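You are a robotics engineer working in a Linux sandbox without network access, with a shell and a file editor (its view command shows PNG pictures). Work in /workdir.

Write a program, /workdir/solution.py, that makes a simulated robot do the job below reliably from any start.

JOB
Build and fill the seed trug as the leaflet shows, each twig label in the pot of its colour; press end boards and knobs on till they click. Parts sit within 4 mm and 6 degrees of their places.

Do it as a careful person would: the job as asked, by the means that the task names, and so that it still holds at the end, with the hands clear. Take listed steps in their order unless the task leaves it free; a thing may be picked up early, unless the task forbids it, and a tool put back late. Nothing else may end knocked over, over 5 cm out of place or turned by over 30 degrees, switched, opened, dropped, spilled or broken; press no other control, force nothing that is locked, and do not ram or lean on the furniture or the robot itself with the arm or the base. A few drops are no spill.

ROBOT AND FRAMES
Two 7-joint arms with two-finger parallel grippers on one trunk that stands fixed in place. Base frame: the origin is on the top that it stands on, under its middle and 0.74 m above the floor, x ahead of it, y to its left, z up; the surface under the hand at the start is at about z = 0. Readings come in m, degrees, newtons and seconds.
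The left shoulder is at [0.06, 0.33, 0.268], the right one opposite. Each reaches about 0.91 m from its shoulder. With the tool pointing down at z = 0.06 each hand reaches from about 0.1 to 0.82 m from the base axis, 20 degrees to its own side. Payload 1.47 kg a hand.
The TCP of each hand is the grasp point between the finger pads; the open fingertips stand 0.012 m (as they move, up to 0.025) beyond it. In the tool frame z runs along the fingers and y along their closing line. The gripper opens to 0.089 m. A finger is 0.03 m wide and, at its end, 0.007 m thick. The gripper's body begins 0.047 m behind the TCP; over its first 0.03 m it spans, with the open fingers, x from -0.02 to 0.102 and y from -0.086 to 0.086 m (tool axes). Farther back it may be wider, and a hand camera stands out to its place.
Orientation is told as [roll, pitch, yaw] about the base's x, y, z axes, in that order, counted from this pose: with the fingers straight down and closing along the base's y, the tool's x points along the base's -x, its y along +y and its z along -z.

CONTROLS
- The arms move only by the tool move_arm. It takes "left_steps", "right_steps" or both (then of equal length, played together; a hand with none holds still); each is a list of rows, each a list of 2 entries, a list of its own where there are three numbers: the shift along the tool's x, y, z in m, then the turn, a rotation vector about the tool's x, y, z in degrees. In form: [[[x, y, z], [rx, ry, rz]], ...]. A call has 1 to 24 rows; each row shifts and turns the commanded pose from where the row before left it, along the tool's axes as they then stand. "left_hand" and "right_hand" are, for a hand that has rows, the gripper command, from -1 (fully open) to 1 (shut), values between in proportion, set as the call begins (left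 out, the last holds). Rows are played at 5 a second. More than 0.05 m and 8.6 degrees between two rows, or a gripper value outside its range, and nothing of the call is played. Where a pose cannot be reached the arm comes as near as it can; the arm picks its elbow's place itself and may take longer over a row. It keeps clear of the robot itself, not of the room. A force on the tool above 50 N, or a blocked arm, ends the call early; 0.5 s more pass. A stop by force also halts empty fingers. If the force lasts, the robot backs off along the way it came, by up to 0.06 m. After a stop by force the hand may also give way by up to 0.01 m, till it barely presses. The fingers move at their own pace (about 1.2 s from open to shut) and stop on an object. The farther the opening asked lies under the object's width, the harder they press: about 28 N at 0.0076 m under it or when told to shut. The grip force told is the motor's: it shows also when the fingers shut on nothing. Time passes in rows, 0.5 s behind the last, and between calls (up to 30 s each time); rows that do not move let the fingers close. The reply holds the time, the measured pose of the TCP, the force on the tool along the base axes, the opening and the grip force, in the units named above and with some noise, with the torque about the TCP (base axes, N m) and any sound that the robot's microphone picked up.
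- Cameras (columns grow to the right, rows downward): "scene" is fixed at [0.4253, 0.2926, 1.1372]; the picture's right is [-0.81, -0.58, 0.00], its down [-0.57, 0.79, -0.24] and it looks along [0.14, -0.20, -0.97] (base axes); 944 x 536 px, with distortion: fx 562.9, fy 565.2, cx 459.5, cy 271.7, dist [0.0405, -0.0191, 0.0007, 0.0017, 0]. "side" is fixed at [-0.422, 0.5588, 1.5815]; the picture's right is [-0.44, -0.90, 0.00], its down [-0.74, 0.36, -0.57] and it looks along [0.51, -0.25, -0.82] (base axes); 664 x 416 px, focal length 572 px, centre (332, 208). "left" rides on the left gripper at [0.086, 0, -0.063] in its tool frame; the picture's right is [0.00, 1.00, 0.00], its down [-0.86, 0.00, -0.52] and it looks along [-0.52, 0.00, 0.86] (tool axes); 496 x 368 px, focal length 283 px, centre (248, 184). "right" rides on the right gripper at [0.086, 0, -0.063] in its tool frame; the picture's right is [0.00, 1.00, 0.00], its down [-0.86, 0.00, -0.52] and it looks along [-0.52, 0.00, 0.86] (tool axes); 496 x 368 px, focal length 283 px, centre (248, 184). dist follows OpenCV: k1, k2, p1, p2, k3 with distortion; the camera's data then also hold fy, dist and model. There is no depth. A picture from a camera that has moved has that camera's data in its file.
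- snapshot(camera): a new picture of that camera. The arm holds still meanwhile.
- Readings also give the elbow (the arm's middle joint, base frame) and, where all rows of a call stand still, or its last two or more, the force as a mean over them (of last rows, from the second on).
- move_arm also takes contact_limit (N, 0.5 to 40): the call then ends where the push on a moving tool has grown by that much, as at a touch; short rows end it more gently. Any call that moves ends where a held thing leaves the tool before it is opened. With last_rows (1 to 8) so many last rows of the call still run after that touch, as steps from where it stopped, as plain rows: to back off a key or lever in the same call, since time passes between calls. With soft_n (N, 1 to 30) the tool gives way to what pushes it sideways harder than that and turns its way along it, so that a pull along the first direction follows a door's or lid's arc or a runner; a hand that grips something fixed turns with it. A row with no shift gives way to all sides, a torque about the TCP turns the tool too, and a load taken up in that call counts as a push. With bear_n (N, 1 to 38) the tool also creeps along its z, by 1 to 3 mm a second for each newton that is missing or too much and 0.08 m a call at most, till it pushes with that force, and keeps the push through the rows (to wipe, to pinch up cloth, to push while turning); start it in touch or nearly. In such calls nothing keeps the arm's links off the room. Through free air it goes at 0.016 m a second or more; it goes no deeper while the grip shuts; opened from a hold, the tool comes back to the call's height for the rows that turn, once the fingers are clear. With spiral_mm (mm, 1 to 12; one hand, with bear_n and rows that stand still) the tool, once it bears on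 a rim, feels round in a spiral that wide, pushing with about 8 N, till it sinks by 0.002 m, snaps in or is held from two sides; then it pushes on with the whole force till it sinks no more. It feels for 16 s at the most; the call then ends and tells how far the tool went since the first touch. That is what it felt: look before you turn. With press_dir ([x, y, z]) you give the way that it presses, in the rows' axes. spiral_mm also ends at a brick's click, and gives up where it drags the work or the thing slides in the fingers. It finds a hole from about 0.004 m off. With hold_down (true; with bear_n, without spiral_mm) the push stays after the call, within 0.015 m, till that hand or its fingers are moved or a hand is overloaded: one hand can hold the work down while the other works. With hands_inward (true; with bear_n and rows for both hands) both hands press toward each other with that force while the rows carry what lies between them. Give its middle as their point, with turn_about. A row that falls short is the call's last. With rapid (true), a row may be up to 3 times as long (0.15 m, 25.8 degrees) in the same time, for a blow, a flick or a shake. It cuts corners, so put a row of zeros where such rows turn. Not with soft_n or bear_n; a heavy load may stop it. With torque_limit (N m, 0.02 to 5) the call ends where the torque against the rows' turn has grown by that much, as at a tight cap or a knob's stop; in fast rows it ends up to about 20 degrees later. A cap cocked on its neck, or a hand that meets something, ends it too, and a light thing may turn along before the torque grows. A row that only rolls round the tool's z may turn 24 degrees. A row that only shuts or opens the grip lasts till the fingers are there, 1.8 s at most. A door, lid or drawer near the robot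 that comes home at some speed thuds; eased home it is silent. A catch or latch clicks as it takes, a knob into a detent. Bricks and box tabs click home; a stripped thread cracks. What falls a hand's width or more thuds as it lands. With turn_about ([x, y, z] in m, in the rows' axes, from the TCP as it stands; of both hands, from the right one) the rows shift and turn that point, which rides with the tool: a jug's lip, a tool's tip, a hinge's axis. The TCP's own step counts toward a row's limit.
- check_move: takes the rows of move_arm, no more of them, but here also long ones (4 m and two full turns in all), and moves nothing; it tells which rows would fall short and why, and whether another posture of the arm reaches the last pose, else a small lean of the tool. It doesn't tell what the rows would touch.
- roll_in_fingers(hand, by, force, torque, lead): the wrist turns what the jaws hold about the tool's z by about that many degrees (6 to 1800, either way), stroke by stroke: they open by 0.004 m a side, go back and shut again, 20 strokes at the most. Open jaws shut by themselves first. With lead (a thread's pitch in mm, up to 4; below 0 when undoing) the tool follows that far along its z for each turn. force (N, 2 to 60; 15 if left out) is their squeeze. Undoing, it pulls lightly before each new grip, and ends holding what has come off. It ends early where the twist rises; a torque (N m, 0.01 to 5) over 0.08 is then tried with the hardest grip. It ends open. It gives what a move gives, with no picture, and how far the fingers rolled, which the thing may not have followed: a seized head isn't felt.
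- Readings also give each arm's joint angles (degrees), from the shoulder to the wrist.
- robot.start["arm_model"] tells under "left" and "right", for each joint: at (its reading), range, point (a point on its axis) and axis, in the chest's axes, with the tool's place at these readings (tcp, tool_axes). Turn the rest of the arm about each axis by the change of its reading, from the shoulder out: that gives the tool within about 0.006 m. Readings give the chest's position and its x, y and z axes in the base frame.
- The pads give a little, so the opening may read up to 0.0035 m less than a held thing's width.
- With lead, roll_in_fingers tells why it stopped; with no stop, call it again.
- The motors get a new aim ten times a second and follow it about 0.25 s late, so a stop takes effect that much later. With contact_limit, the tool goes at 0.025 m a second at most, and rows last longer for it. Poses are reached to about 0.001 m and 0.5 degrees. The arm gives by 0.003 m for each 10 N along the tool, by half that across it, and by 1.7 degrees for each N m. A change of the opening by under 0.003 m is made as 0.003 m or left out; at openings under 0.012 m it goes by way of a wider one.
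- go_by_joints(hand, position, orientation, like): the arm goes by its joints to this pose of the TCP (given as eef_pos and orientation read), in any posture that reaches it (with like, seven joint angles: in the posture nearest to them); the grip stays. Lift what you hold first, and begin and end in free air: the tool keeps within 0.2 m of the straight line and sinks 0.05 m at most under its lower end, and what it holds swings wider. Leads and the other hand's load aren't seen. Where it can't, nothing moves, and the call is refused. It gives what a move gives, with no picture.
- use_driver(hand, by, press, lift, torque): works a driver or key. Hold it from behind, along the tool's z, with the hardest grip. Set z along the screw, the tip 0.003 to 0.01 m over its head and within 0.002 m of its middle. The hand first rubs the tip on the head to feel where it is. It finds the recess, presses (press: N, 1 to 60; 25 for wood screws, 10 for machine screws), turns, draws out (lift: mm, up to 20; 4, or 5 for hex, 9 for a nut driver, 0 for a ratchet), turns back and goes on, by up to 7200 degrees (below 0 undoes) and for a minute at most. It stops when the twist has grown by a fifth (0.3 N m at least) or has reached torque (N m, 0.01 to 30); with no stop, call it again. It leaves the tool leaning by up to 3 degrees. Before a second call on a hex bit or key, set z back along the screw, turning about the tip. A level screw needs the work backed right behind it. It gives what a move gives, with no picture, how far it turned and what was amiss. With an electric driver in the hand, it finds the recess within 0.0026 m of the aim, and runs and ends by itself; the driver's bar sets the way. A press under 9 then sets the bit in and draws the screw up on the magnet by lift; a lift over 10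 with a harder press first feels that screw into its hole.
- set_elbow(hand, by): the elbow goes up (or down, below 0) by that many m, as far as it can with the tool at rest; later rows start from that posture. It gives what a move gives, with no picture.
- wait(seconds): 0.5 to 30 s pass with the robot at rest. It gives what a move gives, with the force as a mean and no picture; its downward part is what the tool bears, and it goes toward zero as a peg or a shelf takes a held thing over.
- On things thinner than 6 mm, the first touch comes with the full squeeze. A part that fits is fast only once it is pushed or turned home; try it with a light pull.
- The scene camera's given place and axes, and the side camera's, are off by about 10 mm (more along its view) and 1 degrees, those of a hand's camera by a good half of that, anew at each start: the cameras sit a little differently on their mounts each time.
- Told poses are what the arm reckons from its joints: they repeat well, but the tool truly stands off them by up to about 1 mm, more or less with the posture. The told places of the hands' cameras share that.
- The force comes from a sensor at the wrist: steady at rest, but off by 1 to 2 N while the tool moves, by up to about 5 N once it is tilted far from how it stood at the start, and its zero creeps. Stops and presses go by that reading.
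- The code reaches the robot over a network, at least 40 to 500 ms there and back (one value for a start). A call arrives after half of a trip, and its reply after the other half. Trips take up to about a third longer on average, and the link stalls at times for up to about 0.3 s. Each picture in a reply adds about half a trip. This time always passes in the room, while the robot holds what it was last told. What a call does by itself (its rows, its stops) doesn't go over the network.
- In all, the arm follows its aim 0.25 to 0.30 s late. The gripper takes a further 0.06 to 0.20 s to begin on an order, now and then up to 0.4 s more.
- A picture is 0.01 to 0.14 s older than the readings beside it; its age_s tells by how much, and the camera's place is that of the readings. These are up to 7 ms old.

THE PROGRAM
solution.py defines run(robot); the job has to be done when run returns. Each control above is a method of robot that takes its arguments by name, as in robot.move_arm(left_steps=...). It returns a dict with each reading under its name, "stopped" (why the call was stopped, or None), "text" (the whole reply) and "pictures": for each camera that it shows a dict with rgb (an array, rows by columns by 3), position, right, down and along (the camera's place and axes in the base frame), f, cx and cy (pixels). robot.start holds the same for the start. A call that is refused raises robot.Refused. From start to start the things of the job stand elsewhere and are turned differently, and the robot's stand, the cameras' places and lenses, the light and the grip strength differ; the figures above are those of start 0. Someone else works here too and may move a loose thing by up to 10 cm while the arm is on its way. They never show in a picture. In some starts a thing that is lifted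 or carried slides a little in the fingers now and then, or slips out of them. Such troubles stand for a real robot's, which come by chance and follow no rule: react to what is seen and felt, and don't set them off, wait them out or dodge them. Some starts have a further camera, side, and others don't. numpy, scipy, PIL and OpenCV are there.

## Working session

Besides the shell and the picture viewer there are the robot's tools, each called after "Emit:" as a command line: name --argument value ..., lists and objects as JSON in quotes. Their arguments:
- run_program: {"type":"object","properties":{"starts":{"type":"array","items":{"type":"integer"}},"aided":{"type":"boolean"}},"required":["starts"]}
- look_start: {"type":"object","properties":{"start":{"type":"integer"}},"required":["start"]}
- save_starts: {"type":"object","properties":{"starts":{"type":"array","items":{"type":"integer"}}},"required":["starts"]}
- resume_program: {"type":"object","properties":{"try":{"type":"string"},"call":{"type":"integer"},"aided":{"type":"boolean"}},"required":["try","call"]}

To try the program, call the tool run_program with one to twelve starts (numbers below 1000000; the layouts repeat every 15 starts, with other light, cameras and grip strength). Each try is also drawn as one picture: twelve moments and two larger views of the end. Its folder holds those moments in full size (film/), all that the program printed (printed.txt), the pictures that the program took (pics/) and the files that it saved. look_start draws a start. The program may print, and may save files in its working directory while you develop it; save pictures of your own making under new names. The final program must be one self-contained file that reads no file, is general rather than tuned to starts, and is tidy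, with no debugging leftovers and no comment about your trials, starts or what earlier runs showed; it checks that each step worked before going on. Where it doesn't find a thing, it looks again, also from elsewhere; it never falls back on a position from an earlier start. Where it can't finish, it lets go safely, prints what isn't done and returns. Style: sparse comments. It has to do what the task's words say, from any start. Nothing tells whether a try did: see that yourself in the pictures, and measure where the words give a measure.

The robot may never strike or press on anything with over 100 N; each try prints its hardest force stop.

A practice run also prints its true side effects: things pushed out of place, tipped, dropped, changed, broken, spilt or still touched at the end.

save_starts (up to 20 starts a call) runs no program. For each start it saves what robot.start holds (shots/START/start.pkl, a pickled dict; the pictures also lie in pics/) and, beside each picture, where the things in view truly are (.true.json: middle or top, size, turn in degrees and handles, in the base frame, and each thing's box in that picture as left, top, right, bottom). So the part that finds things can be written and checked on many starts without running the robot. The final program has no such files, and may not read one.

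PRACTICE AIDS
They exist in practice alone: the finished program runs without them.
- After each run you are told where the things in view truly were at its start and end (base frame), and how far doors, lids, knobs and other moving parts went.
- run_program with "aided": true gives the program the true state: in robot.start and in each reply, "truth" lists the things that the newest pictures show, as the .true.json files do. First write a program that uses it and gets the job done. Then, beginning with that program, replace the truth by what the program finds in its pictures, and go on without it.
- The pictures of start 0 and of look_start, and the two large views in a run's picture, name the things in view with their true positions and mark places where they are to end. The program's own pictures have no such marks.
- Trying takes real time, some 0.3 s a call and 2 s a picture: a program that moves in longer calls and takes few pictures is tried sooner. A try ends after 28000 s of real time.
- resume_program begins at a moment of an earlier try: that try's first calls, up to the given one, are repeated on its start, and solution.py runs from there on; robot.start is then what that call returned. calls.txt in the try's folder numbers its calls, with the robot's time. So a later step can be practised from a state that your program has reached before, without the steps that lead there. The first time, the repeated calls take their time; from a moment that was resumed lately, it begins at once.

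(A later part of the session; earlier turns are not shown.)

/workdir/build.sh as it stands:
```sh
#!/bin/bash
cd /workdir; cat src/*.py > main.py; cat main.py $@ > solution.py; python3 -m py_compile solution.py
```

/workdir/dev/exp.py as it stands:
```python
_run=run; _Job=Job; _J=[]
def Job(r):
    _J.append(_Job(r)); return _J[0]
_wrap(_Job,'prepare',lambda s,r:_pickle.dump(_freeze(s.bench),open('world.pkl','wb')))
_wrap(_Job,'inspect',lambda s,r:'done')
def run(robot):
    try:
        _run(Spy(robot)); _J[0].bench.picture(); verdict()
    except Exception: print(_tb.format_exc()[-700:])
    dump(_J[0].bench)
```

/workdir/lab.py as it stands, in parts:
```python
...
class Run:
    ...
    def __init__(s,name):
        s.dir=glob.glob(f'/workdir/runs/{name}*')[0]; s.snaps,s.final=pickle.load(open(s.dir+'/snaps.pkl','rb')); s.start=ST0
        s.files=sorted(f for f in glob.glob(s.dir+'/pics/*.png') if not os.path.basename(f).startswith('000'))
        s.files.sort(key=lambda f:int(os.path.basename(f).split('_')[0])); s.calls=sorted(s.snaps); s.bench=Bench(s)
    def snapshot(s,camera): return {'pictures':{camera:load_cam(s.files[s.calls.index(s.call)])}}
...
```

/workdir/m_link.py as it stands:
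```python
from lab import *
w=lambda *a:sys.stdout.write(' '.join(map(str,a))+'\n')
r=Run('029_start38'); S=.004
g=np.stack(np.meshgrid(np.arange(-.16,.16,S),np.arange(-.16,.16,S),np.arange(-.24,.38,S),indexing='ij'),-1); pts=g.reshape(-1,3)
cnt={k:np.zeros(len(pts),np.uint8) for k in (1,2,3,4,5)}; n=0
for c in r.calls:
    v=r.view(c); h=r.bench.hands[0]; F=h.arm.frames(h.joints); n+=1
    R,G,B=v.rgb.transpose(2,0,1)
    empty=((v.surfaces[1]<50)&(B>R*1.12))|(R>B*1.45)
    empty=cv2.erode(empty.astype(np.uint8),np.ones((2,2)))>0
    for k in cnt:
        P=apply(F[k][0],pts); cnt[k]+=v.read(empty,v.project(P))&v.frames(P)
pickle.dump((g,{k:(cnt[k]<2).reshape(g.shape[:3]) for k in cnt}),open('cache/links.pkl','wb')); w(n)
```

```bash
cd /workdir && cat src/10_geometry.py src/20_arm.py
```

```text
"""Builds and fills the seed trug: finds each part by sight, fits it by sight and feel, and checks it."""
import contextlib
import copy
import functools
import itertools

import cv2
import numpy as np
from scipy.optimize import linear_sum_assignment
from scipy.spatial.transform import Rotation

MM = 0.001
UP = np.array([0.0, 0.0, 1.0])
CHANCE = np.random.default_rng(0)


class Trouble(Exception):
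    """A step did not work."""


# ---------------------------------------------------------------- poses and boxes

def shift(x=0.0, y=0.0, z=0.0):
    pose = np.eye(4)
    pose[:3, 3] = x, y, z
    return pose


def turn(axis, degrees):
    pose = np.eye(4)
    i, j = {"x": (1, 2), "y": (2, 0), "z": (0, 1)}[axis]
    c, s = np.cos(np.radians(degrees)), np.sin(np.radians(degrees))
    pose[i, i], pose[i, j], pose[j, i], pose[j, j] = c, -s, s, c
    return pose


def flat(x, y, z, yaw=0.0):
    return shift(x, y, z) @ turn("z", yaw)


def twist(six):
    """The pose for a shift and a rotation vector, or one pose for each of many."""
    six = np.asarray(six, float)
    pose = np.tile(np.eye(4), six.shape[:-1] + (1, 1))
    pose[..., :3, 3], pose[..., :3, :3] = six[..., :3], Rotation.from_rotvec(six[..., 3:]).as_matrix()
    return pose


def untwist(pose):
    return np.r_[pose[:3, 3], Rotation.from_matrix(pose[:3, :3]).as_rotvec()]


def inverse(pose):
    return np.linalg.inv(pose)


def apply(pose, points):
    return np.asarray(points) @ pose[:3, :3].T + pose[:3, 3]


def unit(v):
    return v / (np.linalg.norm(v, axis=-1, keepdims=True) + 1e-12)


def yaw_of(pose):
    return np.degrees(np.arctan2(pose[1, 0], pose[0, 0]))


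def lean_of(pose):
    return np.degrees(np.arccos(np.clip(pose[2, 2], -1, 1)))


def apart(a, b):
    return np.linalg.norm(a[:3, 3] - b[:3, 3])


def angle_between(a, b):
    return np.degrees(Rotation.from_matrix(a[:3, :3].T @ b[:3, :3]).magnitude())


def raised(pose, by):
    return shift(z=by) @ pose


CORNERS = np.array(list(itertools.product((-1, 1), repeat=3)), float)


class Boxes:
    """Oriented boxes, each rounded off by a radius."""

    def __init__(self, poses=(), halves=(), radii=()):
        self.poses = np.reshape(poses, (-1, 4, 4))
        self.halves = np.reshape(halves, (-1, 3))
        self.radii = np.reshape(radii, -1)

    def __len__(self):
        return len(self.poses)

    def __add__(self, other):
        return join([self, other])

    def at(self, poses):
        """Copies of the boxes at one pose or at each of many."""
        poses = np.reshape(poses, (-1, 1, 4, 4))
        return Boxes(poses @ self.poses, np.tile(self.halves, (len(poses), 1)), np.tile(self.radii, len(poses)))

    def grown(self, by):
        return Boxes(self.poses, self.halves, self.radii + by)

    def extents(self):
        return np.einsum("nij,nj->ni", abs(self.poses[:, :3, :3]), self.halves) + self.radii[:, None]

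    def corners(self):
        local = CORNERS * (self.halves + self.radii[:, None])[:, None]
        return local @ self.poses[:, :3, :3].transpose(0, 2, 1) + self.poses[:, None, :3, 3]

    def bottom(self):
        return self.poses[:, 2, 3] - self.extents()[:, 2]

    def gaps(self, other, most=0.05):
        """For each box, a lower bound of its distance from the other boxes."""
        gaps = np.full(len(self), most)
        offset = other.poses[None, :, :3, 3] - self.poses[:, None, :3, 3]
        near = (abs(offset) < self.extents()[:, None] + other.extents()[None] + most).all(2)
        i, j = np.nonzero(near)
        if not len(i):
            return gaps
        mine = self.poses[i, :3, :3].transpose(0, 2, 1)
        theirs = other.poses[j, :3, :3].transpose(0, 2, 1)
        offset = offset[i, j]
        crossed = np.cross(mine[:, :, None], theirs[:, None]).reshape(-1, 9, 3)
        axes = unit(np.concatenate([mine, theirs, crossed, offset[:, None]], 1))
        across = axes.transpose(0, 2, 1)
        room = (abs(offset[:, None] @ across) - self.halves[i, None] @ abs(mine @ across)
                - other.halves[j, None] @ abs(theirs @ across))[:, 0]
        room[abs(axes).sum(2) < 0.5] = -1.0
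        np.minimum.at(gaps, i, room.max(1) - self.radii[i] - other.radii[j])
        return gaps

    def hide(self, eye, points):
        """Which points the boxes hide from the eye."""
        if not len(self) or not len(points):
            return np.zeros(len(points), bool)
        low, high = np.minimum(points.min(0), eye), np.maximum(points.max(0), eye)
        centres, extents = self.poses[:, :3, 3], self.extents()
        near = ((centres + extents > low) & (centres - extents < high)).all(1)
        axes = self.poses[near, :3, :3]
        start = (points[None] - centres[near, None]) @ axes
        way = (eye - points)[None] @ axes + 1e-12
        half = (self.halves + self.radii[:, None])[near, None]
        a, b = (-half - start) / way, (half - start) / way
        return (np.minimum(a, b).max(2).clip(0) < np.maximum(a, b).min(2).clip(None, 1)).any(0)


def join(groups):
    groups = [Boxes(), *groups]
    return Boxes(*(np.concatenate([getattr(g, part) for g in groups]) for part in ("poses", "halves", "radii")))


# Sizes of shapes are written in mm.

def block(x0, x1, y0, y1, z0, z1):
    low, high = np.array([x0, y0, z0]) * MM, np.array([x1, y1, z1]) * MM
    return Boxes(shift(*(low + high) / 2), abs(high - low) / 2, 0.0)


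def bar(a, b, width=0.0, depth=0.0, radius=0.0):
    a, b = np.array(a) * MM, np.array(b) * MM
    along = unit(b - a)
    side = unit(np.cross(along, np.eye(3)[abs(along).argmin()]))
    pose = shift(*(a + b) / 2)
    pose[:3, :3] = np.stack([np.cross(side, along), side, along], 1)
    return Boxes(pose, [width * MM / 2, depth * MM / 2, np.linalg.norm(b - a) / 2], radius * MM)


def drum(radius, z0, z1, sides=8):
    half = radius * np.tan(np.pi / sides)
    return block(-radius, radius, -half, half, z0, z1).at([turn("z", 360 * k / sides) for k in range(sides // 2)])


# ---------------------------------------------------------------- the robot's body

HANDS = ("left", "right")
FULL_OPENING = 0.0888
LINKS = np.array([[0, 0, 0], [0, 0, 0], [0, 0, 293], [52.5, 0, 0], [-77.5, 0, 342.5], [0, 0, 0], [-76, 0, 97]]) * MM
TOOL = shift(z=0.1498) @ turn("z", 180)
FINGERS_DOWN = turn("y", 180)
LENS = shift(0.086, 0, -0.063) @ turn("y", -31.1) @ turn("z", 90)
LINK_BOXES = {
    1: bar((0, -45, 0), (0, 45, 0), radius=75) + bar((0, 0, 0), (20, 0, 250), radius=85),
    3: join([bar((0, -45, 0), (0, 45, 0), radius=52), bar((0, 0, 0), (-77, 0, 120), radius=52),
             bar((-77, 0, 120), (-77, 0, 230), radius=47)]),
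    4: bar((0, 0, -110), (0, 0, 0), depth=45, radius=45),
    5: bar((0, -40, 0), (0, 40, 0), radius=47) + bar((-76, 0, 5), (-76, 0, 65), radius=45),
}
MAST = join([drum(52, 0, 50), block(-130, 45, -32, 32, 0, 125), block(-65, -20, -22, 22, 0, 1000),
             block(-110, 80, -70, 70, 680, 1000)])
WALLS = block(-400, -230, -2000, 2000, 0, 2000) + block(1120, 1300, -2000, 2000, 0, 2000)
COLUMN = join([drum(70, 0, 110, 12), drum(54, 0, 300, 12), block(-95, -50, -30, 30, 0, 70)])
PALM = join([block(-23, 23, -53, 53, -77, -45), block(-31, 31, -53, 53, -115, -77),
             block(-38, 38, -53, 53, -180, -115), block(-58, -30, -18, 18, -119, -79)])
CAMERA_BODY = block(72, 104, -14, 14, -96, -58) + bar((34, 0, -122), (82, 0, -88), 9, 9)


def finger_swing(opening):
    return np.arcsin((opening / 2 - 0.0089) / 0.055)


def tip_reach(opening):
    """How far the fingertips stand beyond the TCP."""
    return 0.055 * np.cos(finger_swing(opening)) - 0.030


def finger_boxes(opening):
    y, tip = opening / 2 / MM, tip_reach(opening) / MM
    swing = finger_swing(opening) + np.radians(26)
    knuckle = (0, 35 + 47 * np.sin(swing), -90 + 47 * np.cos(swing))
    finger = join([block(-15.3, 15.3, y, y + 7, tip - 38, tip), block(-10, 10, y, y + 14, tip - 38, tip - 13),
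                   block(-15, 15, y + 1, y + 19, tip - 54, tip - 38),
                   bar((0, y + 14, tip - 48), knuckle, 8, 0, radius=7), bar(knuckle, (0, 35, -90), radius=8)])
    return finger.at([np.eye(4), turn("z", 180)])


def hand_boxes(opening):
    return finger_boxes(opening) + PALM + CAMERA_BODY


class Arm:
    """Kinematics of one arm; joint angles in degrees, many postures at a time."""

    def __init__(self, model, chest):
        self.shoulder = np.array(model["point"][0]) + chest
        self.sign = np.sign(model["axis"][0][2])
        self.limits = np.array(model["range"]) + [[8, -8], [8, -8], [8, -8], [36, -18], [8, -8], [8, -8], [12, -12]]
        self.column = COLUMN.at(shift(*self.shoulder[:2]))
        self.crown = Boxes(shift(*self.shoulder), [0, 0, 0], 0.1)

    def frames(self, joints):
        joints = np.radians(np.reshape(joints, (-1, 7)))
        pose, frames = shift(*self.shoulder), []
        for k in range(7):
            i, j, angle = (2, 0, joints[:, k]) if k % 2 else (0, 1, self.sign * joints[:, k])
            step = np.tile(shift(*LINKS[k]), (len(joints), 1, 1))
            step[:, i, i] = step[:, j, j] = np.cos(angle)
            step[:, j, i], step[:, i, j] = np.sin(angle), -np.sin(angle)
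            pose = pose @ step
            frames.append(pose)
        return frames + [pose @ TOOL]

    def tool(self, joints):
        return self.frames(joints)[-1]

    def links(self, joints):
        """The links' boxes, one group for each link."""
        frames = self.frames(joints)
        return [boxes.at(frames[k]) for k, boxes in LINK_BOXES.items()]

    def first_guess(self, poses):
        along = poses[:, :3, 2]
        knee = poses[:, :3, 3] - 0.2468 * along - self.shoulder
        bearing = np.arctan2(knee[:, 1], knee[:, 0])
        pitch = np.arctan2(along[:, 0] * np.cos(bearing) + along[:, 1] * np.sin(bearing), along[:, 2]) % (2 * np.pi)
        out = np.hypot(knee[:, 0], knee[:, 1]) + 0.076 * np.cos(pitch)
        height = knee[:, 2] - 0.076 * np.sin(pitch)
        upper, fore = np.hypot(0.0525, 0.293), np.hypot(0.0775, 0.3425)
        bend = np.arccos(np.clip((out ** 2 + height ** 2 - upper ** 2 - fore ** 2) / (2 * upper * fore), -1, 0.98))
        lift = np.arctan2(out, height) - np.arctan2(fore * np.sin(bend), upper + fore * np.cos(bend))
        joints = np.zeros((len(poses), 7))
        joints[:, 0] = self.sign * np.degrees(bearing)
        joints[:, 1] = np.degrees(lift) - 10.2
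        joints[:, 3] = np.degrees(bend) + 22.9
        joints[:, 5] = np.degrees(pitch) - joints[:, 1] - joints[:, 3]
        rest = self.tool(joints)[:, :3, :3].transpose(0, 2, 1) @ poses[:, :3, :3]
        joints[:, 6] = self.sign * np.degrees(np.arctan2(rest[:, 1, 0] - rest[:, 0, 1], rest[:, 0, 0] + rest[:, 1, 1]))
        return joints

    def flipped_guess(self, poses):
        """Postures with the wrist turned over, which reach nearer to the shoulder."""
        joints = self.solve(poses)[0]
        roll = -150 * np.sign(joints[:, 4])
        return np.c_[joints[:, :2], 0 * roll, joints[:, 3].clip(None, 150), roll, -joints[:, 5], joints[:, 6] + 180]

    def solve(self, poses, like=None):
        """Elbow-up postures for the tool poses, or those nearest to `like`; and which of them can be taken."""
        poses = np.reshape(poses, (-1, 4, 4))
        like = self.first_guess(poses) if like is None else np.broadcast_to(like, (len(poses), 7))
        joints = like.astype(float)
        for _ in range(10):
            frames = self.frames(joints)
            tool = frames[-1]
            error = np.c_[poses[:, :3, 3] - tool[:, :3, 3],
                          0.1 * np.cross(tool[:, :3, :3], poses[:, :3, :3], axis=1).sum(2)]
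            axes = np.stack([f[:, :3, 1] if k % 2 else self.sign * f[:, :3, 2] for k, f in enumerate(frames[:7])], 1)
            levers = tool[:, None, :3, 3] - np.stack([f[:, :3, 3] for f in frames[:7]], 1)
            jacobian = np.concatenate([np.cross(axes, levers), 0.2 * axes], 2)
            ease = np.radians(like - joints) * [0, 0, 0.7, 0, 0.2, 0, 0]
            wanted = error - (ease[:, None] @ jacobian)[:, 0]
            square = jacobian.transpose(0, 2, 1) @ jacobian + 2e-6 * np.eye(6)
            step = ease + (jacobian @ np.linalg.solve(square, wanted[..., None]))[..., 0]
            joints += np.degrees(step / np.maximum(1, abs(step).max(1, keepdims=True) / 0.5))
        joints = (joints + 180) % 360 - 180
        within = ((joints > self.limits[:, 0]) & (joints < self.limits[:, 1])).all(1)
        return joints, within & (abs(error).max(1) < 0.001) & (abs(joints[:, 2]) < 45)
```

```bash
cd /workdir && sed -i 's/s.calls=sorted(s.snaps); s.bench/s.calls=sorted(s.snaps); s.files=s.files[-len(s.calls):]; s.bench/' lab.py && ./build.sh dev/00_log.py dev/exp.py; time python3 m_link.py && python3 m_link2.py
```

```text
45
real	0m26.131s
user	0m49.706s
sys	0m0.358s
```

View /workdir/v/a.png

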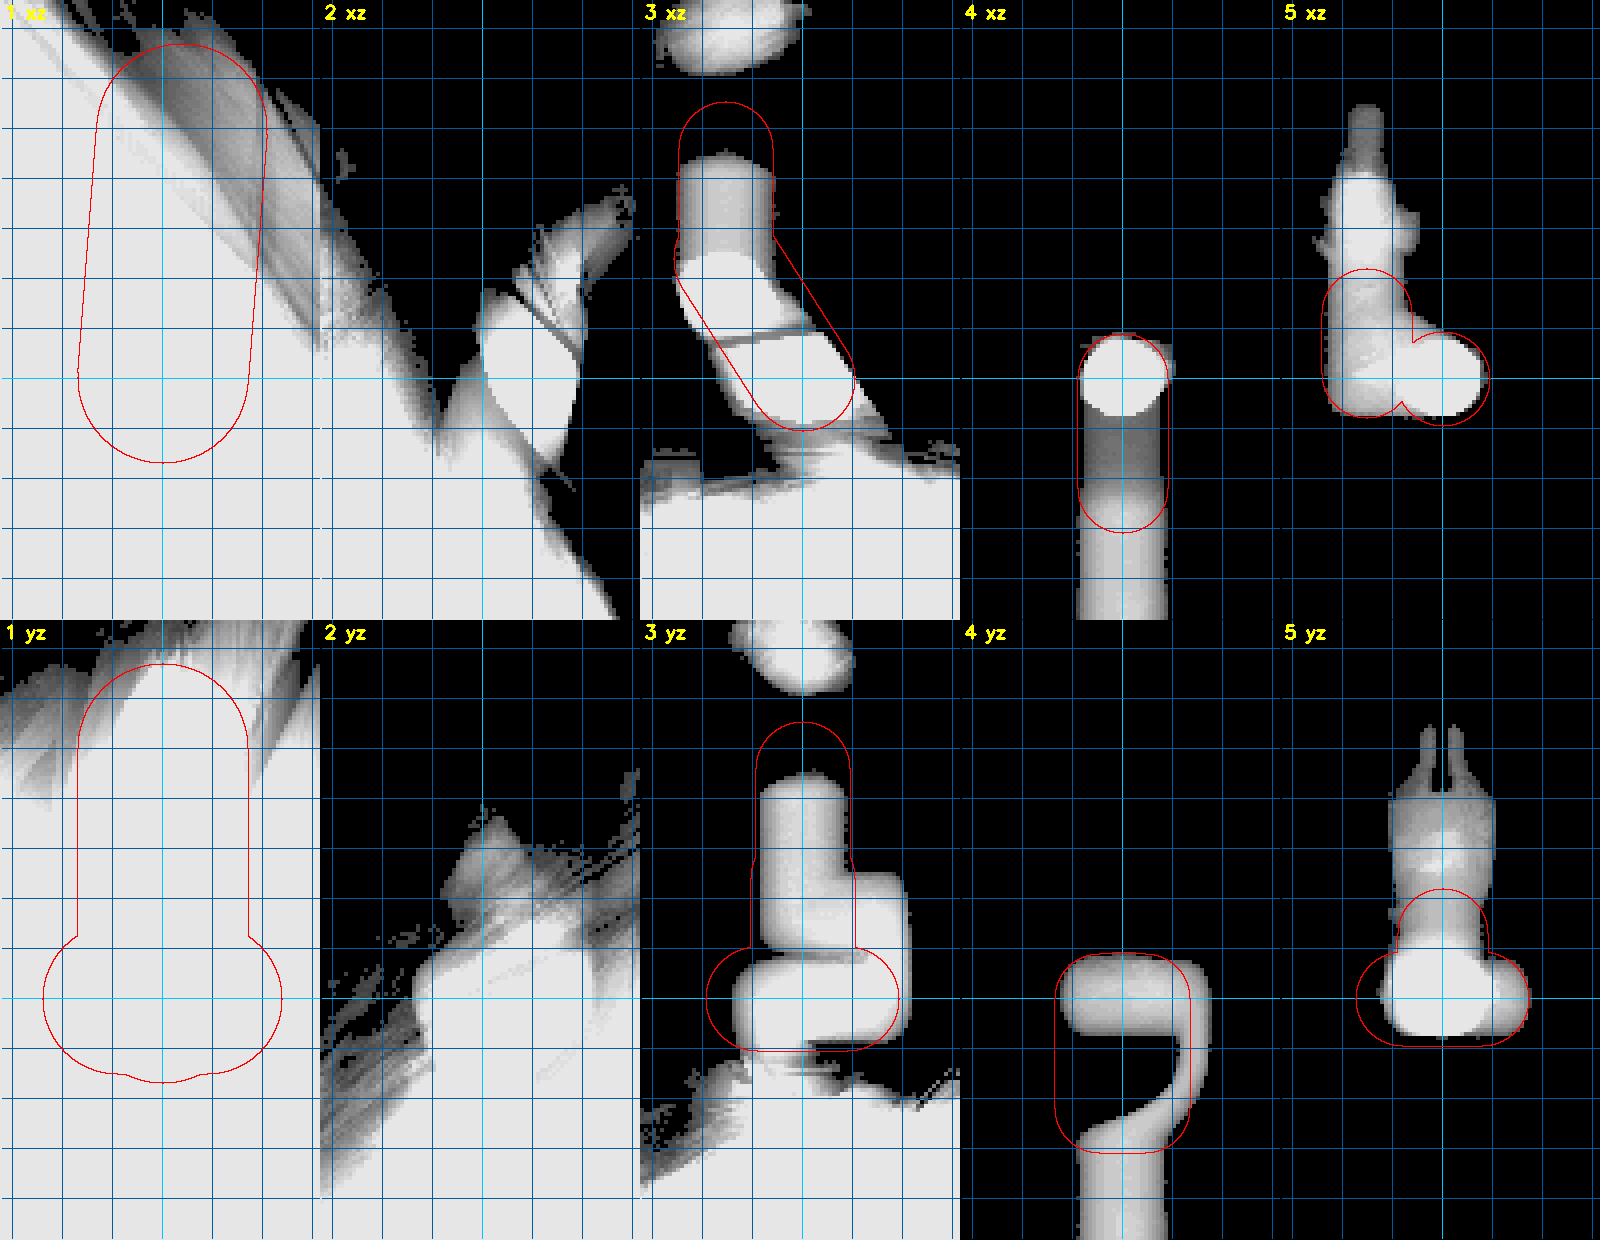

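```bash
cd /workdir && cat src/50_hand.py
```

```text
# ---------------------------------------------------------------- moving

STILL = [[0.0, 0.0, 0.0], [0.0, 0.0, 0.0]]
ROW_SHIFT, ROW_TURN = 0.04, 8.0
SLIDING = np.array([1, 0, 1, 0, 1, 0])
LEVERS = np.array([1.0, 1.0, 0.7, 0.8, 0.4, 0.5, 0.25])


class Barred(Trouble):
    """An arm cannot get to where it was sent."""


def eased(rows):
    """Fractions along a stretch that would take this many rows at full speed, with a soft start and end."""
    steps = np.arange(int(np.ceil(rows + 1.2)))
    speed = np.minimum(1, (np.minimum(steps, steps[::-1]) + 0.6) / 1.8)
    return np.cumsum(speed) / speed.sum()


def straight(start, goal, step):
    way = untwist(inverse(start) @ goal)
    rows = max(apart(start, goal) / step, angle_between(start, goal) / ROW_TURN * ROW_SHIFT / 2 / step)
    return [start @ twist(way * part) for part in eased(rows)]


def gaps_at(boxes, poses, obstacles, most):
    """For each pose, the gap between the boxes there and the obstacles."""
    return boxes.at(poses).gaps(obstacles, most).reshape(-1, len(boxes)).min(1)


def room(boxes, poses, obstacles, most=0.05):
    """The same, with the table as a further obstacle."""
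    return np.minimum(gaps_at(boxes, poses, obstacles, most), boxes.at(poses).bottom().reshape(-1, len(boxes)).min(1))


class Hand:
    """One arm with its gripper and camera."""

    def __init__(self, bench, name):
        self.bench, self.name, self.camera = bench, name, Camera()
        self.arm = Arm(bench.state["arm_model"][name], bench.state["chest position"])
        self.held, self.grasp, self.grip, self.held_width = None, None, None, 0.0
        self.way_out, self.failed = None, []
        side = np.sign(self.arm.shoulder[1])
        self.aloft = np.array([self.arm.sign * side * 75.0, -25, 0, 111, 0, 94, 0])
        self.parked = np.array([self.arm.sign * side * 75.0, -6, 0, 114, 0, 82, 0])

    def reading(self, key):
        return np.array(self.bench.state[f"{self.name}_{key}"], float)

    @property
    def other(self):
        return next(hand for hand in self.bench.hands if hand is not self)

    @property
    def pose(self):
        pose = shift(*self.reading("eef_pos"))
        pose[:3, :3] = Rotation.from_euler("xyz", self.reading("orientation"), degrees=True).as_matrix()
        return pose @ FINGERS_DOWN

    @property
    def joints(self):
        return self.reading("joint angles")

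    @property
    def opening(self):
        return float(self.reading("grip_width"))

    def body(self, joints=None):
        pose = self.pose if joints is None else self.arm.tool(joints)
        links = self.arm.links(self.joints if joints is None else joints)
        return join([*links, self.arm.column, hand_boxes(self.opening).at(pose)])

    def body_to_stay(self):
        """Its body where it stands if it holds something, else where it would wait."""
        return self.body(None if self.held else self.parked)

    def tool_boxes(self):
        boxes = hand_boxes(self.opening)
        if self.held:
            sunk = inverse(self.pose) @ raised(self.held.pose, -0.02)
            boxes += self.held.shape.boxes.at([self.grip, sunk])
        return boxes

    def take(self, thing, grasp):
        thing.rest_on(None)
        self.held, self.grasp, self.held_width = thing, grasp, self.opening
        self.grip = inverse(self.pose) @ thing.pose @ grasp.entry @ inverse(grasp.pose)
        self.square_grip()

    def grip_slack(self):
        """How far the held part may sit off its grip; the turn of a small one is too hard to see."""
        size = np.ptp(self.held.shape.edges["point"], axis=0).max()
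        return GRIPPED * [1, 1, 1, 1, min(size / 0.06, 1) ** 2, 1]

    def grasp_as_held(self):
        grasp = copy.copy(self.grasp)
        grasp.pose = inverse(self.grip)
        return grasp

    def square_grip(self):
        """The flat pads leave a part only a slide along them and a turn about their closing line."""
        self.grip = twist(untwist(self.grip @ self.grasp.pose) * SLIDING) @ inverse(self.grasp.pose)
        self.held.move(self.pose @ self.grip)

    def oddness(self, poses):
        """How many samples of its outline have to speak for each of these poses of the held part, to be believed."""
        pads = self.pose @ shift(z=0.012)
        changes = poses @ inverse(self.pose @ self.grip) @ pads - pads
        aside, drop = np.linalg.norm(changes[:, :2, 3], axis=1), abs(changes[:, 2, 3])
        return 800 * aside + 150 * drop + 25 * np.linalg.norm(changes[:, :3, 0], axis=1)

    def likely_slides(self, views, samples):
        """The poses to which the held part may have slid in the fingers that fit the views best."""
        pads = self.pose @ shift(z=0.012)
        down = unit(-UP @ pads[:3, :3] * [1, 0, 1])
        moves = np.array([[*(down * drop + np.cross(down, [0, aside, 0])), 0, np.radians(angle), 0]
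                          for drop in np.arange(-0.009, 0.042, 0.0015) for aside in (0, -0.003, 0.003, -0.007, 0.007)
                          for angle in (0, -3, 3, -6, 6, -10, 10, *range(-45, -10, 5), *range(15, 50, 5))])
        poses = pads @ twist(moves) @ inverse(pads) @ self.pose @ self.grip
        masks = {view: view.free_of(view.body) for view in views}
        scores = samples * outline_scores(masks, self.held.whole(), poses, 400) - self.oddness(poses)
        chosen = []
        for k in np.argsort(-scores)[:200]:
            if all(abs((moves[k] - moves[other]) / GRIPPED).max() > 0.9 for other in chosen):
                chosen.append(k)
        return poses[chosen[:3]]

    def sight_load(self, views):
        """Measures in the views how the part sits in the fingers."""
        thing, things = self.held, self.bench.things

        def fitted(pose):
            thing.move(pose)
            fit(views, {thing: self.grip_slack()}, things, (6, 4, 2.5, 1.5), axes={thing: self.pose})
            return thing.pose, *support(views, [thing], things)

        self.square_grip()
        tries = [fitted(thing.pose)]
        samples = max(tries[0][2], 15)
        if tries[0][1] < 0.9:
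            tries += [fitted(pose) for pose in self.likely_slides(views, samples)]
        poses, shares, _ = map(np.array, zip(*tries))
        thing.move(poses[np.argmax(samples * shares - self.oddness(poses))])
        self.grip = inverse(self.pose) @ thing.pose

    def call(self, method, **arguments):
        try:
            self.bench.state = getattr(self.bench.robot, method)(**arguments)
        except self.bench.robot.Refused as refusal:
            raise Barred(f"the {self.name} arm refused a move: {refusal}") from None
        self.bench.clicks += "snap" in self.bench.state["text"]
        for hand in self.bench.hands:
            hand.mind_load(hand is self and "left the tool" in (self.bench.state["stopped"] or ""))
        return self.bench.state["stopped"]

    def mind_load(self, gone):
        if self.held:
            self.held.move(self.pose @ self.grip)
            if gone or self.opening < self.held_width - 0.004:
                thing, self.held = self.held, None
                self.bench.lose(thing)
                raise Trouble(f"the {thing} slipped out of the {self.name} hand")

    def play(self, rows, opening=None, **options):
        if opening is not None:
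            options[f"{self.name}_hand"] = float(np.clip(1 - 2 * opening / FULL_OPENING, -1, 1))
        return self.call("move_arm", **{f"{self.name}_steps": rows}, **options)

    def rows_through(self, poses):
        steps = [untwist(inverse(a) @ b) for a, b in zip([self.pose, *poses], poses)]
        return [[step[:3].tolist(), np.degrees(step[3:]).tolist()] for step in steps]

    def follow(self, poses, **options):
        """Leads the tool through the poses; returns why it stopped early, if it did."""
        for part in np.array_split(poses, -(-len(poses) // 22)):
            stopped = self.play(self.rows_through(part) + [STILL] * 2, **options)
            if stopped:
                return stopped
        return None

    def glide(self, goal, step=0.015, **options):
        return self.follow(straight(self.pose, goal, step), **options)

    def is_at(self, goal, within=0.003):
        return apart(self.pose, goal) < within and angle_between(self.pose, goal) < within * 600

    def arrive(self, goal, within=0.002):
        """Takes up what is left of the way to the goal."""
        for _ in range(2):
            if self.is_at(goal, within) or not self.is_at(goal, 0.025) or self.glide(goal, contact_limit=4):
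                break
        if not self.is_at(goal):
            raise Barred(f"the {self.name} arm fell short")

    def bear(self, force, spiral=0):
        """Presses straight down with this force, giving way sideways or else feeling round in a spiral."""
        self.play([STILL] * 8, bear_n=force, press_dir=(-UP @ self.pose[:3, :3]).tolist(),
                  **({"spiral_mm": spiral} if spiral else {"soft_n": 1.5}))

    def set_opening(self, opening):
        if abs(opening - self.opening) > 0.002:
            self.play([STILL], opening)

    def arm_room(self, postures, obstacles, most=0.05):
        count = len(postures)
        gaps = [np.minimum(link.gaps(obstacles, most), link.bottom()).reshape(count, -1).min(1)
                for link in self.arm.links(postures)[1:]]
        return np.min(gaps, 0)

    def robot_room(self, postures, tool, other):
        """The gap between this arm with its tool and the rest of the robot, at each posture."""
        own = gaps_at(tool, self.arm.tool(postures), MAST + other + self.arm.column + self.arm.crown, 0.06)
        return np.minimum(own, self.arm_room(postures, MAST + other, 0.06) + 0.01)

    def lifted(self, near, free):
        """Free ways up from this posture, drawn aside where need be, and back along the tool."""
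        pose = self.arm.tool(near)[0]
        outward = unit((pose[:3, 3] - self.arm.shoulder) * [1, 1, 0])
        asides = [outward * pull for pull in (0, -0.03, -0.07, -0.12, -0.2, -0.3, 0.05, 0.12)]
        asides += [apply(turn("z", yaw), outward * 0.09) for yaw in (150, 210, 110, 250, 60, 300)]
        groups = [[shift(*(aside + UP * height)) @ pose for aside in asides] for height in (0.04, 0.09, 0.16, 0.24, 0.34)]
        groups += [[pose @ shift(z=-back)] for back in (0.08, 0.16) if lean_of(pose) < 165]
        ways = [[near]]
        for joints, fine in (self.arm.solve(group, near) for group in groups):
            further = (way + [posture] for posture in joints[fine & (abs(joints[:, 6] - near[6]) < 90)]
                       for way in (ways[0], ways[-1]) if free(way[-1], posture))
            ways.extend(itertools.islice(further, 1))
        return ways

    def between(self, start, goal):
        """Postures close together on the joints' direct way."""
        poses = self.arm.tool(np.linspace(start, goal, 7))
        pace = max(apart(a, b) + angle_between(a, b) / 400 for a, b in zip(poses, poses[1:]))
        return np.linspace(start, goal, 3 + int(6 * pace / 0.02))

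    def ways(self, start, goal, free):
        """Lists of postures to go by, from the most direct to ever wider detours."""
        yield [start, goal]
        ups, downs = self.lifted(start, free), self.lifted(goal, free)
        pairs = [(ups[i], downs[j]) for i, j in sorted(itertools.product(range(len(ups)), range(len(downs))), key=sum)]
        for up, down in pairs:
            yield up + down[::-1]
        for up, down in pairs:
            yield up + [np.r_[way[-1][0], self.aloft[1:6], way[-1][6]] for way in (up, down)] + down[::-1]

    def explore(self, start, goal, clear):
        """Grows a tree of random moves from either end till the two meet; returns the way, or None."""
        def grow(tree, toward):
            path = min(tree, key=lambda path: np.linalg.norm((path[-1] - toward) * LEVERS))
            postures = self.between(path[-1], toward)
            count = np.logical_and.accumulate(clear(postures)).sum()
            if count == len(postures) or count > 3:
                tree.append(path + [toward if count == len(postures) else postures[count * 2 // 3]])
                return tree[-1]
            return path

        trees = [[start]], [[goal]]
        for turn_of in range(400):
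            own, other = trees[turn_of % 2], trees[1 - turn_of % 2]
            toward = own[CHANCE.integers(len(own))][-1] + CHANCE.normal(size=7) * CHANCE.choice([3, 8, 20]) / LEVERS
            if CHANCE.random() < 0.3:
                toward[:6] = self.aloft[:6] + CHANCE.normal(size=6) * [50, 10, 0, 10, 20, 20]
            toward[2] *= 0.2
            path = grow(own, toward.clip(*self.arm.limits.T))
            back = grow(other, path[-1])
            if back[-1] is path[-1]:
                return (path + back[-2::-1])[::-1 if turn_of % 2 else 1]
        return None

    def route(self, goal, thorough):
        """Postures to go by on a free way to the goal posture, or None."""
        start = self.joints
        tool, obstacles, other = self.tool_boxes(), self.bench.obstacles(self.held), self.other.body()
        ends = self.arm.tool([start, goal])

        def gaps(postures):
            poses = self.arm.tool(postures)
            return np.array([room(tool, poses, Boxes(), 1.0), room(tool, poses, obstacles),
                             self.arm_room(postures, obstacles), self.robot_room(postures, tool, other)])

        at_ends, verdicts = gaps(np.array([start, goal])), {}

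        def clear(postures, berth):
            """The gaps asked for grow from what there is at either end."""
            poses = self.arm.tool(postures)
            away = (np.linalg.norm(poses[:, None, :3, 3] - ends[:, :3, 3], axis=2)
                    + 0.06 * np.linalg.norm(poses[:, None, :3, :3] - ends[:, :3, :3], axis=(2, 3)))
            grown = at_ends[:, None] - 0.004 + np.multiply.outer([0.3, 0.15, 0.07, 0.07], (away - 0.04).clip(0))
            return (gaps(postures) > np.minimum(grown.min(2), [[0.07], [berth], [berth], [min(berth, 0.025)]])).all(0)

        def free(a, b, berth):
            key = (frozenset((a.tobytes(), b.tobytes())), berth)
            if key not in verdicts:
                verdicts[key] = clear(self.between(a, b), berth).all()
            return verdicts[key]

        usual, least = self.bench.berth, self.bench.berth * 0.6
        for berth, tries in ((0.045, 20), (usual, None), (least, None if thorough else 0)):
            ways = self.ways(start, goal, functools.partial(free, berth=min(berth, usual)))
            for way in itertools.islice(ways, tries):
                legs = list(zip(way, way[1:]))
                if all(free(*leg, berth) for leg in (legs[-1], *legs[:-1])):
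                    return way[1:]
        path = self.explore(start, goal, functools.partial(clear, berth=least)) if thorough else None
        if not path:
            return None
        way = [0]
        while way[-1] < len(path) - 1:
            here = way[-1]
            further = (k for k in range(len(path) - 1, here + 1, -1) if free(path[here], path[k], least))
            way.append(next(further, here + 1))
        return [path[k] for k in way[1:]]

    def repose(self, joints):
        """Goes to a posture by the joints, which keeps the elbow up."""
        pose = self.arm.tool(joints)[0] @ inverse(FINGERS_DOWN)
        return self.call("go_by_joints", hand=self.name, position=pose[:3, 3].tolist(), like=joints.tolist(),
                         orientation=Rotation.from_matrix(pose[:3, :3]).as_euler("xyz", degrees=True).tolist())

    def swing(self, goal):
        """Takes the joints' direct way to a posture, in stretches that are nearly straight."""
        postures = self.between(self.joints, goal)
        poses = self.arm.tool(postures)
        points = poses[:, :3, 3]
        bulge = np.linalg.norm(np.cross(points - points[0], unit(points[-1] - points[0])), axis=1).max()
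        if bulge > 0.13 or points[:, 2].min() < points[[0, -1], 2].min() - 0.03:
            self.swing(postures.mean(0))
            self.swing(goal)
        elif abs(goal - self.joints).max() > 12 or not self.is_at(poses[-1]):
            try:
                stopped = self.repose(goal)
            except Barred:
                stopped = self.follow(poses[1:])
            if stopped:
                raise Trouble(f"the {self.name} arm was stopped on its way: {stopped}")

    def go(self, joints, make_room=True, thorough=True):
        """Goes to a posture by a free way; the other arm makes room if it has to."""
        self.withdraw()
        other = self.other
        movable = make_room and not other.held and not other.is_parked()
        blocked = movable and self.robot_room(joints[None], self.tool_boxes(), other.body())[0] < 0.02
        way = None if blocked else self.route(joints, thorough and not movable)
        if way is None and movable:
            try:
                other.go(other.parked, False)
            except Barred:
                self.go(self.parked, False)
                other.go(other.parked, False)
            way = self.route(joints, thorough)
        if way is None:
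            raise Barred(f"no free way for the {self.name} arm")
        for posture in way:
            self.swing(posture)

    def travel(self, joints, thorough=True):
        try:
            self.go(joints, thorough=thorough)
            self.arrive(self.arm.tool(joints)[0])
        except Trouble as trouble:
            if thorough or not isinstance(trouble, Barred):
                self.failed.append(joints)
            raise

    def dislike(self, joints):
        """A cost for postures like those that did not work out."""
        return sum(3.0 * ramp(abs(joints - failed).max(-1), span, 0) for failed in self.failed for span in (4, 6, 30))

    def approach(self, stand):
        """Goes to above a stand, and notes the height at which the hand is in the clear there."""
        self.travel(stand.joints_above)
        self.way_out = stand.above[2, 3]

    def withdraw(self):
        """Rises straight out of the spot where the hand has worked."""
        rise = 0.0 if self.way_out is None else self.way_out - self.pose[2, 3]
        if rise > 0.003 and self.glide(raised(self.pose, rise), 0.01):
            raise Trouble(f"the {self.name} hand is caught")
        self.way_out = None

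    def is_parked(self):
        return self.is_at(self.arm.tool(self.parked)[0], 0.02)

    def park(self):
        if not self.is_parked():
            self.go(self.parked)
```

```bash
cd /workdir && cat src/60_bench.py
```

```text
# ---------------------------------------------------------------- knowing where things are

NEEDED = {FLOOR: 1, LEAFLET: 1, PLATE: 1, END_RACK: 1, SLAT_RACK: 1, HANDLE: 1, HOLDER: 1, POT: 6, KNOB: 2}
TALL = {LEAFLET: 265, END_RACK: 155, HOLDER: 95}


def nearest_turn(pose, shape, like):
    """Of the poses at which the shape looks the same, the one turned least from `like`."""
    rest = pose[:3, :3].T @ like[:3, :3]
    yaw = np.degrees(np.arctan2(rest[1, 0] - rest[0, 1], rest[0, 0] + rest[1, 1]))
    return pose @ turn("z", shape.repeat * round(yaw / shape.repeat) if shape.repeat else yaw)


def camera_poses(target, distances, heights):
    """Tool poses from all round that have the target a little above the middle of the hand camera's picture."""
    return np.array([flat(*target, bearing) @ turn("y", 270 - height) @ turn("z", roll)
                     @ shift(z=-distance) @ turn("x", -9) @ inverse(LENS)
                     for bearing in range(0, 360, 15) for height in heights for roll in (90, -90)
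                     for distance in distances])


class Bench:
    """The table with all that is on it, the cameras and the hands."""

    def __init__(self, robot):
        self.robot, self.state = robot, robot.start
        self.hands = [Hand(self, name) for name in HANDS]
        self.scene = Camera()
        self.things, self.lost = [], []
        self.berth, self.clicks = 0.045, 0

    def all_of(self, shape):
        return [thing for thing in self.things if thing.shape is shape]

    def taken(self, *but):
        return join([thing.boxes() for thing in self.things if thing not in but])

    def obstacles(self, *but):
        """The room that things take, and all the room that one not yet found might take."""
        heights = [TALL.get(shape, 50) for shape in self.missing()]
        heights += [max(50, thing.whole().boxes.corners()[..., 2].max() / MM) for thing in self.lost]
        return self.taken(*but) + WALLS + (block(*np.ravel(TABLE) / MM, 0, max(heights)) if heights else Boxes())

    def body(self):
        return join([MAST, *[hand.body() for hand in self.hands]])

    def picture(self, hand=None):
        name = hand.name if hand else "scene"
        picture = self.robot.snapshot(camera=name)["pictures"][name]
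        if not hand:
            return View(picture, self.scene, self.body().grown(0.01))
        return View(picture, hand.camera, join([MAST, hand.arm.column, hand.other.body(),
                                                finger_boxes(hand.opening).at(hand.pose)]).grown(1.2 * MM))

    def viewpoints(self, hand, points, distances, heights, merit, others, but):
        """Postures from which the hand's camera sees the points, as (merit, hand, joints), the best first."""
        poses = camera_poses((points.min(0) + points.max(0)) / 2, distances, heights)
        poses = np.concatenate([poses, [hand.pose]])
        joints, fine = hand.arm.solve(poses)
        tool, obstacles = hand.tool_boxes(), self.obstacles(hand.held)
        fine &= joints[:, 3] > 45
        fine[fine] = room(tool, poses[fine], obstacles) >= self.berth
        poses, joints = poses[fine], joints[fine]
        if not len(poses):
            return []
        elbow_room = hand.robot_room(joints, tool, others)
        fine = (hand.arm_room(joints, obstacles) >= self.berth) & (elbow_room > 0.035)
        lenses = poses @ LENS
        seen = (points - lenses[:, None, :3, 3]) @ lenses[:, :3, :3]
        across, down = seen[..., 0] / seen[..., 2], seen[..., 1] / seen[..., 2]
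        framed = (seen[..., 2] > 0.05) & (abs(across) < 0.8) & (down > -0.58) & (down < 0.55)
        framed &= (down < 0.12) | (abs(across) < 0.33)
        worth = framed * (0.2 / np.maximum(seen[..., 2], 0.15)) ** 0.5
        way = abs(joints - hand.joints).max(1)
        bonus = merit(lenses) * (1 - way / 1200) * np.where(way < 25, 1.1, 1.0) * (0.7 + 5 * elbow_room)
        bonus /= 1 + hand.dislike(joints)
        hiding = solids([thing for thing in self.things if thing not in but]) + others + MAST
        likely = [k for k in np.argsort(-worth.mean(1) * bonus) if fine[k]][:150]
        scores = {k: (worth[k] * ~hiding.hide(lenses[k, :3, 3], points)).mean() * bonus[k] for k in likely}
        chosen = []
        for k in sorted(scores, key=lambda k: -scores[k]):
            if scores[k] > 0.02 and all(abs(joints[k] - joints[other]).max() > 35 for other in chosen):
                chosen.append(k)
        return [(scores[k], hand, joints[k]) for k in chosen[:5]]

    def go_to_look(self, viewpoints):
        """Brings a hand to the best of the viewpoints that it can get to; returns that hand, or None."""
        viewpoints = sorted(viewpoints, key=lambda viewpoint: -viewpoint[0])
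        for k, (_, hand, joints) in enumerate(viewpoints + viewpoints[:2]):
            with contextlib.suppress(Barred):
                hand.withdraw()
                hand.set_opening(FULL_OPENING)
                hand.travel(joints, thorough=k >= len(viewpoints))
                return hand
        return None

    def look_at(self, points, distances=(0.24, 0.32, 0.42), heights=(45, 60, 75), merit=lambda lenses: 1.0,
                hands=None, but=()):
        """A picture of the points by the free hand that sees them best."""
        hand = self.go_to_look([
            viewpoint for hand in hands or self.hands if not hand.held
            for viewpoint in self.viewpoints(hand, points, distances, heights, merit, hand.other.body_to_stay(), but)])
        if not hand:
            raise Barred("no place to look from")
        return self.picture(hand)

    def sweep(self, order):
        """Pictures of one patch of the table after another, from above and then from lower down."""
        patch = grid((-0.12, 0.13), (-0.12, 0.13), 0.04) + 0.02 * UP
        for heights in ((65, 80, 90), (40, 55)):
            for points in sorted((centre + patch for centre in grid((0.15, 0.9), (-0.25, 0.26), 0.24)), key=order):
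                with contextlib.suppress(Barred):
                    yield self.look_at(points, (0.3, 0.38, 0.48), heights)

    def place_by_sight(self, thing, views, slack=RESTING):
        """Fits a thing and its load to the views: True if they bear it out, False if not, None if it hardly shows."""
        before = thing.pose
        if support(views, thing.with_load(), self.things)[1] < 12:
            return None
        fit(views, {thing: slack}, self.things, (6, 4, 2.5, 1.5))
        if support(views, thing.with_load(), self.things)[0] > 0.5:
            return True
        thing.move(before)
        return False

    def find_again(self, thing, views, near=True):
        """Searches the views for a thing that no longer stands where it did."""
        before = thing.pose
        covered = self.taken(*thing.with_load())
        rest = turn("z", -yaw_of(before)) @ shift(*-before[:2, 3]) @ before
        for view in views:
            pose, score = view.find(thing.whole(), rest, covered, before[:3, 3] if near else None)
            if score > 0.5:
                thing.move(nearest_turn(pose, thing.shape, before))
                if self.place_by_sight(thing, views):
                    return True
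                thing.move(before)
        return False

    def notice(self, views):
        """Brings what is believed up to date with the views; returns the things that they bear out."""
        seen = []
        for thing in self.things:
            if not thing.carrier and all(hand.held is not thing for hand in self.hands):
                before, distance = thing.pose, min(apart(view.pose, thing.pose) for view in views)
                there = self.place_by_sight(thing, views, NUDGED)
                if there or (there is False and self.find_again(thing, views)):
                    seen += thing.with_load()
                    if distance > thing.seen_from + 0.05 and apart(before, thing.pose) < 0.005:
                        thing.move(before)
                    else:
                        thing.seen_from = distance
        for thing in seen:
            if thing.shape in PAINTED:
                thing.tints += [tint for view in views for tint in view.tint(thing, solids(self.things, thing))]
        return seen

    def take_stock(self, view, shapes=NEEDED):
        """Adds the things that are still missing and show in the view."""
        for shape in shapes:
            while shape in self.missing():
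                rest = shift(z=PLATE_STAND if shape is PLATE else 0)
                thing = Thing(shape, rest)
                for part, place in STOCK.get(shape, []):
                    Thing(part, place, thing)
                pose, score = view.find(thing.whole(), rest, self.taken().grown(2 * MM))
                if score < (0.72 if shape.radius < 0.05 or shape is HANDLE else 0.5):
                    break
                thing.move(pose)
                self.things += thing.with_load()

    def missing(self):
        return [shape for shape, count in NEEDED.items() if len(self.all_of(shape)) < count]

    def forget(self, thing):
        self.things = [other for other in self.things if other not in thing.with_load()]

    def lose(self, thing):
        thing.rest_on(None)
        self.forget(thing)
        self.lost.append(thing)

    def free_seats(self, shape):
        return [(rack, seat) for rack in self.things for part, seat in STOCK.get(rack.shape, [])
                if part is shape and all(apart(rack.pose @ seat, thing.pose) > 0.015 for thing in rack.load)]

    def spot(self, thing, view, around, seats):
        """The likeliest poses for a lost thing in the view, as (score, pose, carrier)."""
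        shape, covered = thing.whole(), self.taken()
        found = [(*view.find(shape, rest, covered, around)[::-1], None) for rest in RESTS.get(thing.shape, [np.eye(4)])]
        mask = view.free_of(view.body)
        for carrier, seat in self.free_seats(thing.shape) + seats:
            hits, count = view.outline(shape, (carrier.pose @ seat)[None], mask, 400)
            found.append((hits[0] / (count[0] + 1) + 0.2, carrier.pose @ seat, carrier))
        return sorted((one for one in found if one[0] > 0.45), key=lambda one: -one[0])

    def bears_out(self, thing, view):
        """Takes a second picture from another side; True if both show the thing about where it is believed to be."""
        def aside(lenses):
            return 0.3 + ramp(unit(lenses[:, :3, 3] - heart) @ unit(view.eye - heart), 0.97, 0.75)

        heart = apply(thing.pose, thing.shape.heart)
        fit([view], {thing: RESTING}, self.things, (6, 4, 2.5))
        if support([view], thing.with_load(), self.things)[0] < 0.45:
            return False
        views = [view, self.look_at(outline_points(thing), (0.2, 0.26, 0.34), merit=aside, but=thing.with_load())]
        fit(views, {thing: SETTLED}, self.things, (8, 6, 4, 2.5, 1.5))
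        return all(support([one], thing.with_load(), self.things)[0] > 0.5 for one in views)

    def locate(self, thing, seats):
        """Searches for a lost thing in every way in which it can lie, first round where it was last."""
        before = thing.pose
        last = apply(before, thing.shape.heart) * [1, 1, 0]

        def looks():
            for heights in ((75, 90), (50, 65)):
                with contextlib.suppress(Barred):
                    patch = last + grid((-0.1, 0.11), (-0.1, 0.11), 0.04) + 0.02 * UP
                    yield self.look_at(patch, (0.26, 0.32, 0.4), heights), last
            for view in self.sweep(lambda points: np.linalg.norm(points.mean(0) - last)):
                yield view, None

        for view, around in looks():
            self.notice([view])
            for _, pose, carrier in self.spot(thing, view, around, seats)[:2]:
                thing.move(nearest_turn(pose, thing.shape, before))
                self.things += thing.with_load()
                self.lost.remove(thing)
                found = False
                try:
                    found = self.bears_out(thing, view)
                finally:
                    if not found:
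                        thing.move(before)
                        self.lose(thing)
                if found:
                    return thing.rest_on(carrier)
        raise Trouble(f"the {thing} was not found")

    def make_sure_of(self, shape):
        """Finds a large thing anew with a hand's camera, first where it is believed to be."""
        guesses = self.all_of(shape)
        for guess in guesses:
            self.forget(guess)

        def looks():
            for guess in guesses:
                front = guess.pose[:3, :3] @ (LEAFLET_FACE[:3, 2] if shape is LEAFLET else UP)
                with contextlib.suppress(Barred):
                    yield self.look_at(outline_points(guess), (0.38, 0.46, 0.54), (45, 60, 75),
                                       lambda lenses: ramp(-lenses[:, :3, 2] @ front, 0.4, 0.9))
            yield from self.sweep(lambda points: abs(points[:, 0].mean() - 0.5))

        for view in looks():
            self.take_stock(view, [shape])
            if self.all_of(shape):
                return
        raise Trouble(f"the {shape.name} was not found")

    def register(self, view, anchor):
        """Nudges a view whose camera is not yet set right till the anchor shows where it is believed to be."""
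        def spread(some, scale):
            return some @ twist(CHANCE.normal(size=(len(some), 6)) * MOUNTING * scale / 2)

        sharp = anchor.whole()
        sharp.edges["depth"][::2] /= 3
        turned = np.array([anchor.pose @ turn("z", yaw) for yaw in range(-6, 7, 3)])
        shifts = np.concatenate([grid((-0.06, 0.06), (-0.06, 0.06), 0.007) + z * UP for z in np.linspace(-0.04, 0.04, 9)])
        seen = Thing(anchor.shape, best_pose({view: view.free_of(view.body)}, sharp, turned, shifts, spread)[0])
        fit([view], {seen: 2 * MOUNTING}, [seen], (8, 6, 4, 3, 2))
        view.nudge = view.nudge @ inverse(view.pose) @ anchor.pose @ inverse(seen.pose) @ view.pose
        return support([view], [anchor], [anchor])[0] > 0.6

    def calibrate(self, overview):
        """Sets the cameras right on their mounts by looking at the floor from several sides."""
        floor = self.all_of(FLOOR)[0]
        views = []
        for hand in self.hands:
            own = []

            def novelty(lenses):
                likeness = [np.einsum("nij,ij->n", lenses[:, :3, :3], view.told[:3, :3]) for view in own]
                return 3.2 - np.max(likeness, 0).clip(0.3) if own else 1.0

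            for _ in range(3):
                own.append(self.look_at(outline_points(floor), (0.27, 0.34, 0.42), (50, 65, 80), novelty, [hand], [floor]))
            views += own
        views = [view for view in [*views, overview] if self.register(view, floor)]
        cameras = [hand.camera for hand in self.hands]
        fit(views, {floor: RESTING * 2}, [floor], (2, 6, 4, 3, 2, 1.5), cameras + [self.scene])
        good = [view for view in views if support([view], [floor], [floor])[0] > 0.6
                and abs(untwist(view.nudge) / POSTURE).max() < 5]
        return views if all(sum(view.camera is camera for view in good) == 3 for camera in cameras) else None

    def adjust(self, views):
        """Refines the cameras' mounts and all places together."""
        fit(views, {thing: RESTING for thing in self.things if not thing.carrier}, self.things, (6, 6, 4, 3, 2, 1.5),
            [hand.camera for hand in self.hands] + [self.scene])

    def survey(self):
        """Finds every part, first in the scene camera's picture and then with the hands' cameras."""
        for hand in self.hands:
            hand.glide(raised(hand.pose, max(0.4 - hand.pose[2, 3], 0.01)), 0.03)
            hand.repose(hand.aloft)
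            hand.repose(hand.parked)
        overview = self.picture()
        self.take_stock(overview)
        self.make_sure_of(LEAFLET)
        for attempt in range(3):
            if attempt or not self.all_of(FLOOR):
                self.make_sure_of(FLOOR)
            views = self.calibrate(overview)
            if views:
                break
            for hand in self.hands:
                hand.park()
            overview = self.picture()
        else:
            raise Trouble("the cameras could not be set right on the floor")
        self.things = self.all_of(FLOOR) + self.all_of(LEAFLET)
        for view in reversed(views):
            self.take_stock(view)
        self.adjust(views)
        self.berth = 0.02
        seen = [thing for view in views[:-1] for thing in self.notice([view])]

        def well_seen(points):
            hiding = solids(self.things)
            return np.any([view.frames(points, 15) & ~(hiding + view.body).hide(view.eye, points) for view in views], 0)

        sweep = self.sweep(lambda points: well_seen(points).mean())
        for _ in range(50):
            unseen = [thing for thing in self.things if thing not in seen or (thing.shape in PAINTED and not thing.tints)]
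            if unseen:
                thing = unseen[0].carrier or unseen[0]
                view = self.look_at(outline_points(*thing.with_load()), but=thing.with_load())
                seen += self.notice([view])
                if thing not in seen:
                    self.forget(thing)
            elif self.missing():
                view = next(sweep, None)
                if not view:
                    break
                seen += self.notice([view])
            else:
                self.adjust(views)
                return self.name_colours()
            self.take_stock(view)
            views.append(view)
        raise Trouble("not found: " + ", ".join(shape.name for shape in self.missing()))

    def name_colours(self):
        for shape in PAINTED:
            things = self.all_of(shape)
            tints = [np.average([t[1:] for t in thing.tints], 0, [t[0] for t in thing.tints]) for thing in things]
            misses = np.linalg.norm(np.array(tints)[:, None] - list(PAINTS.values()), axis=2)
            for k, paint in zip(*linear_sum_assignment(misses ** 2)):
                things[k].colour = list(PAINTS)[paint]


def outline_points(*things):
    return np.concatenate([apply(thing.pose, thing.shape.edges["point"][:90 // len(things)]) for thing in things])
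```

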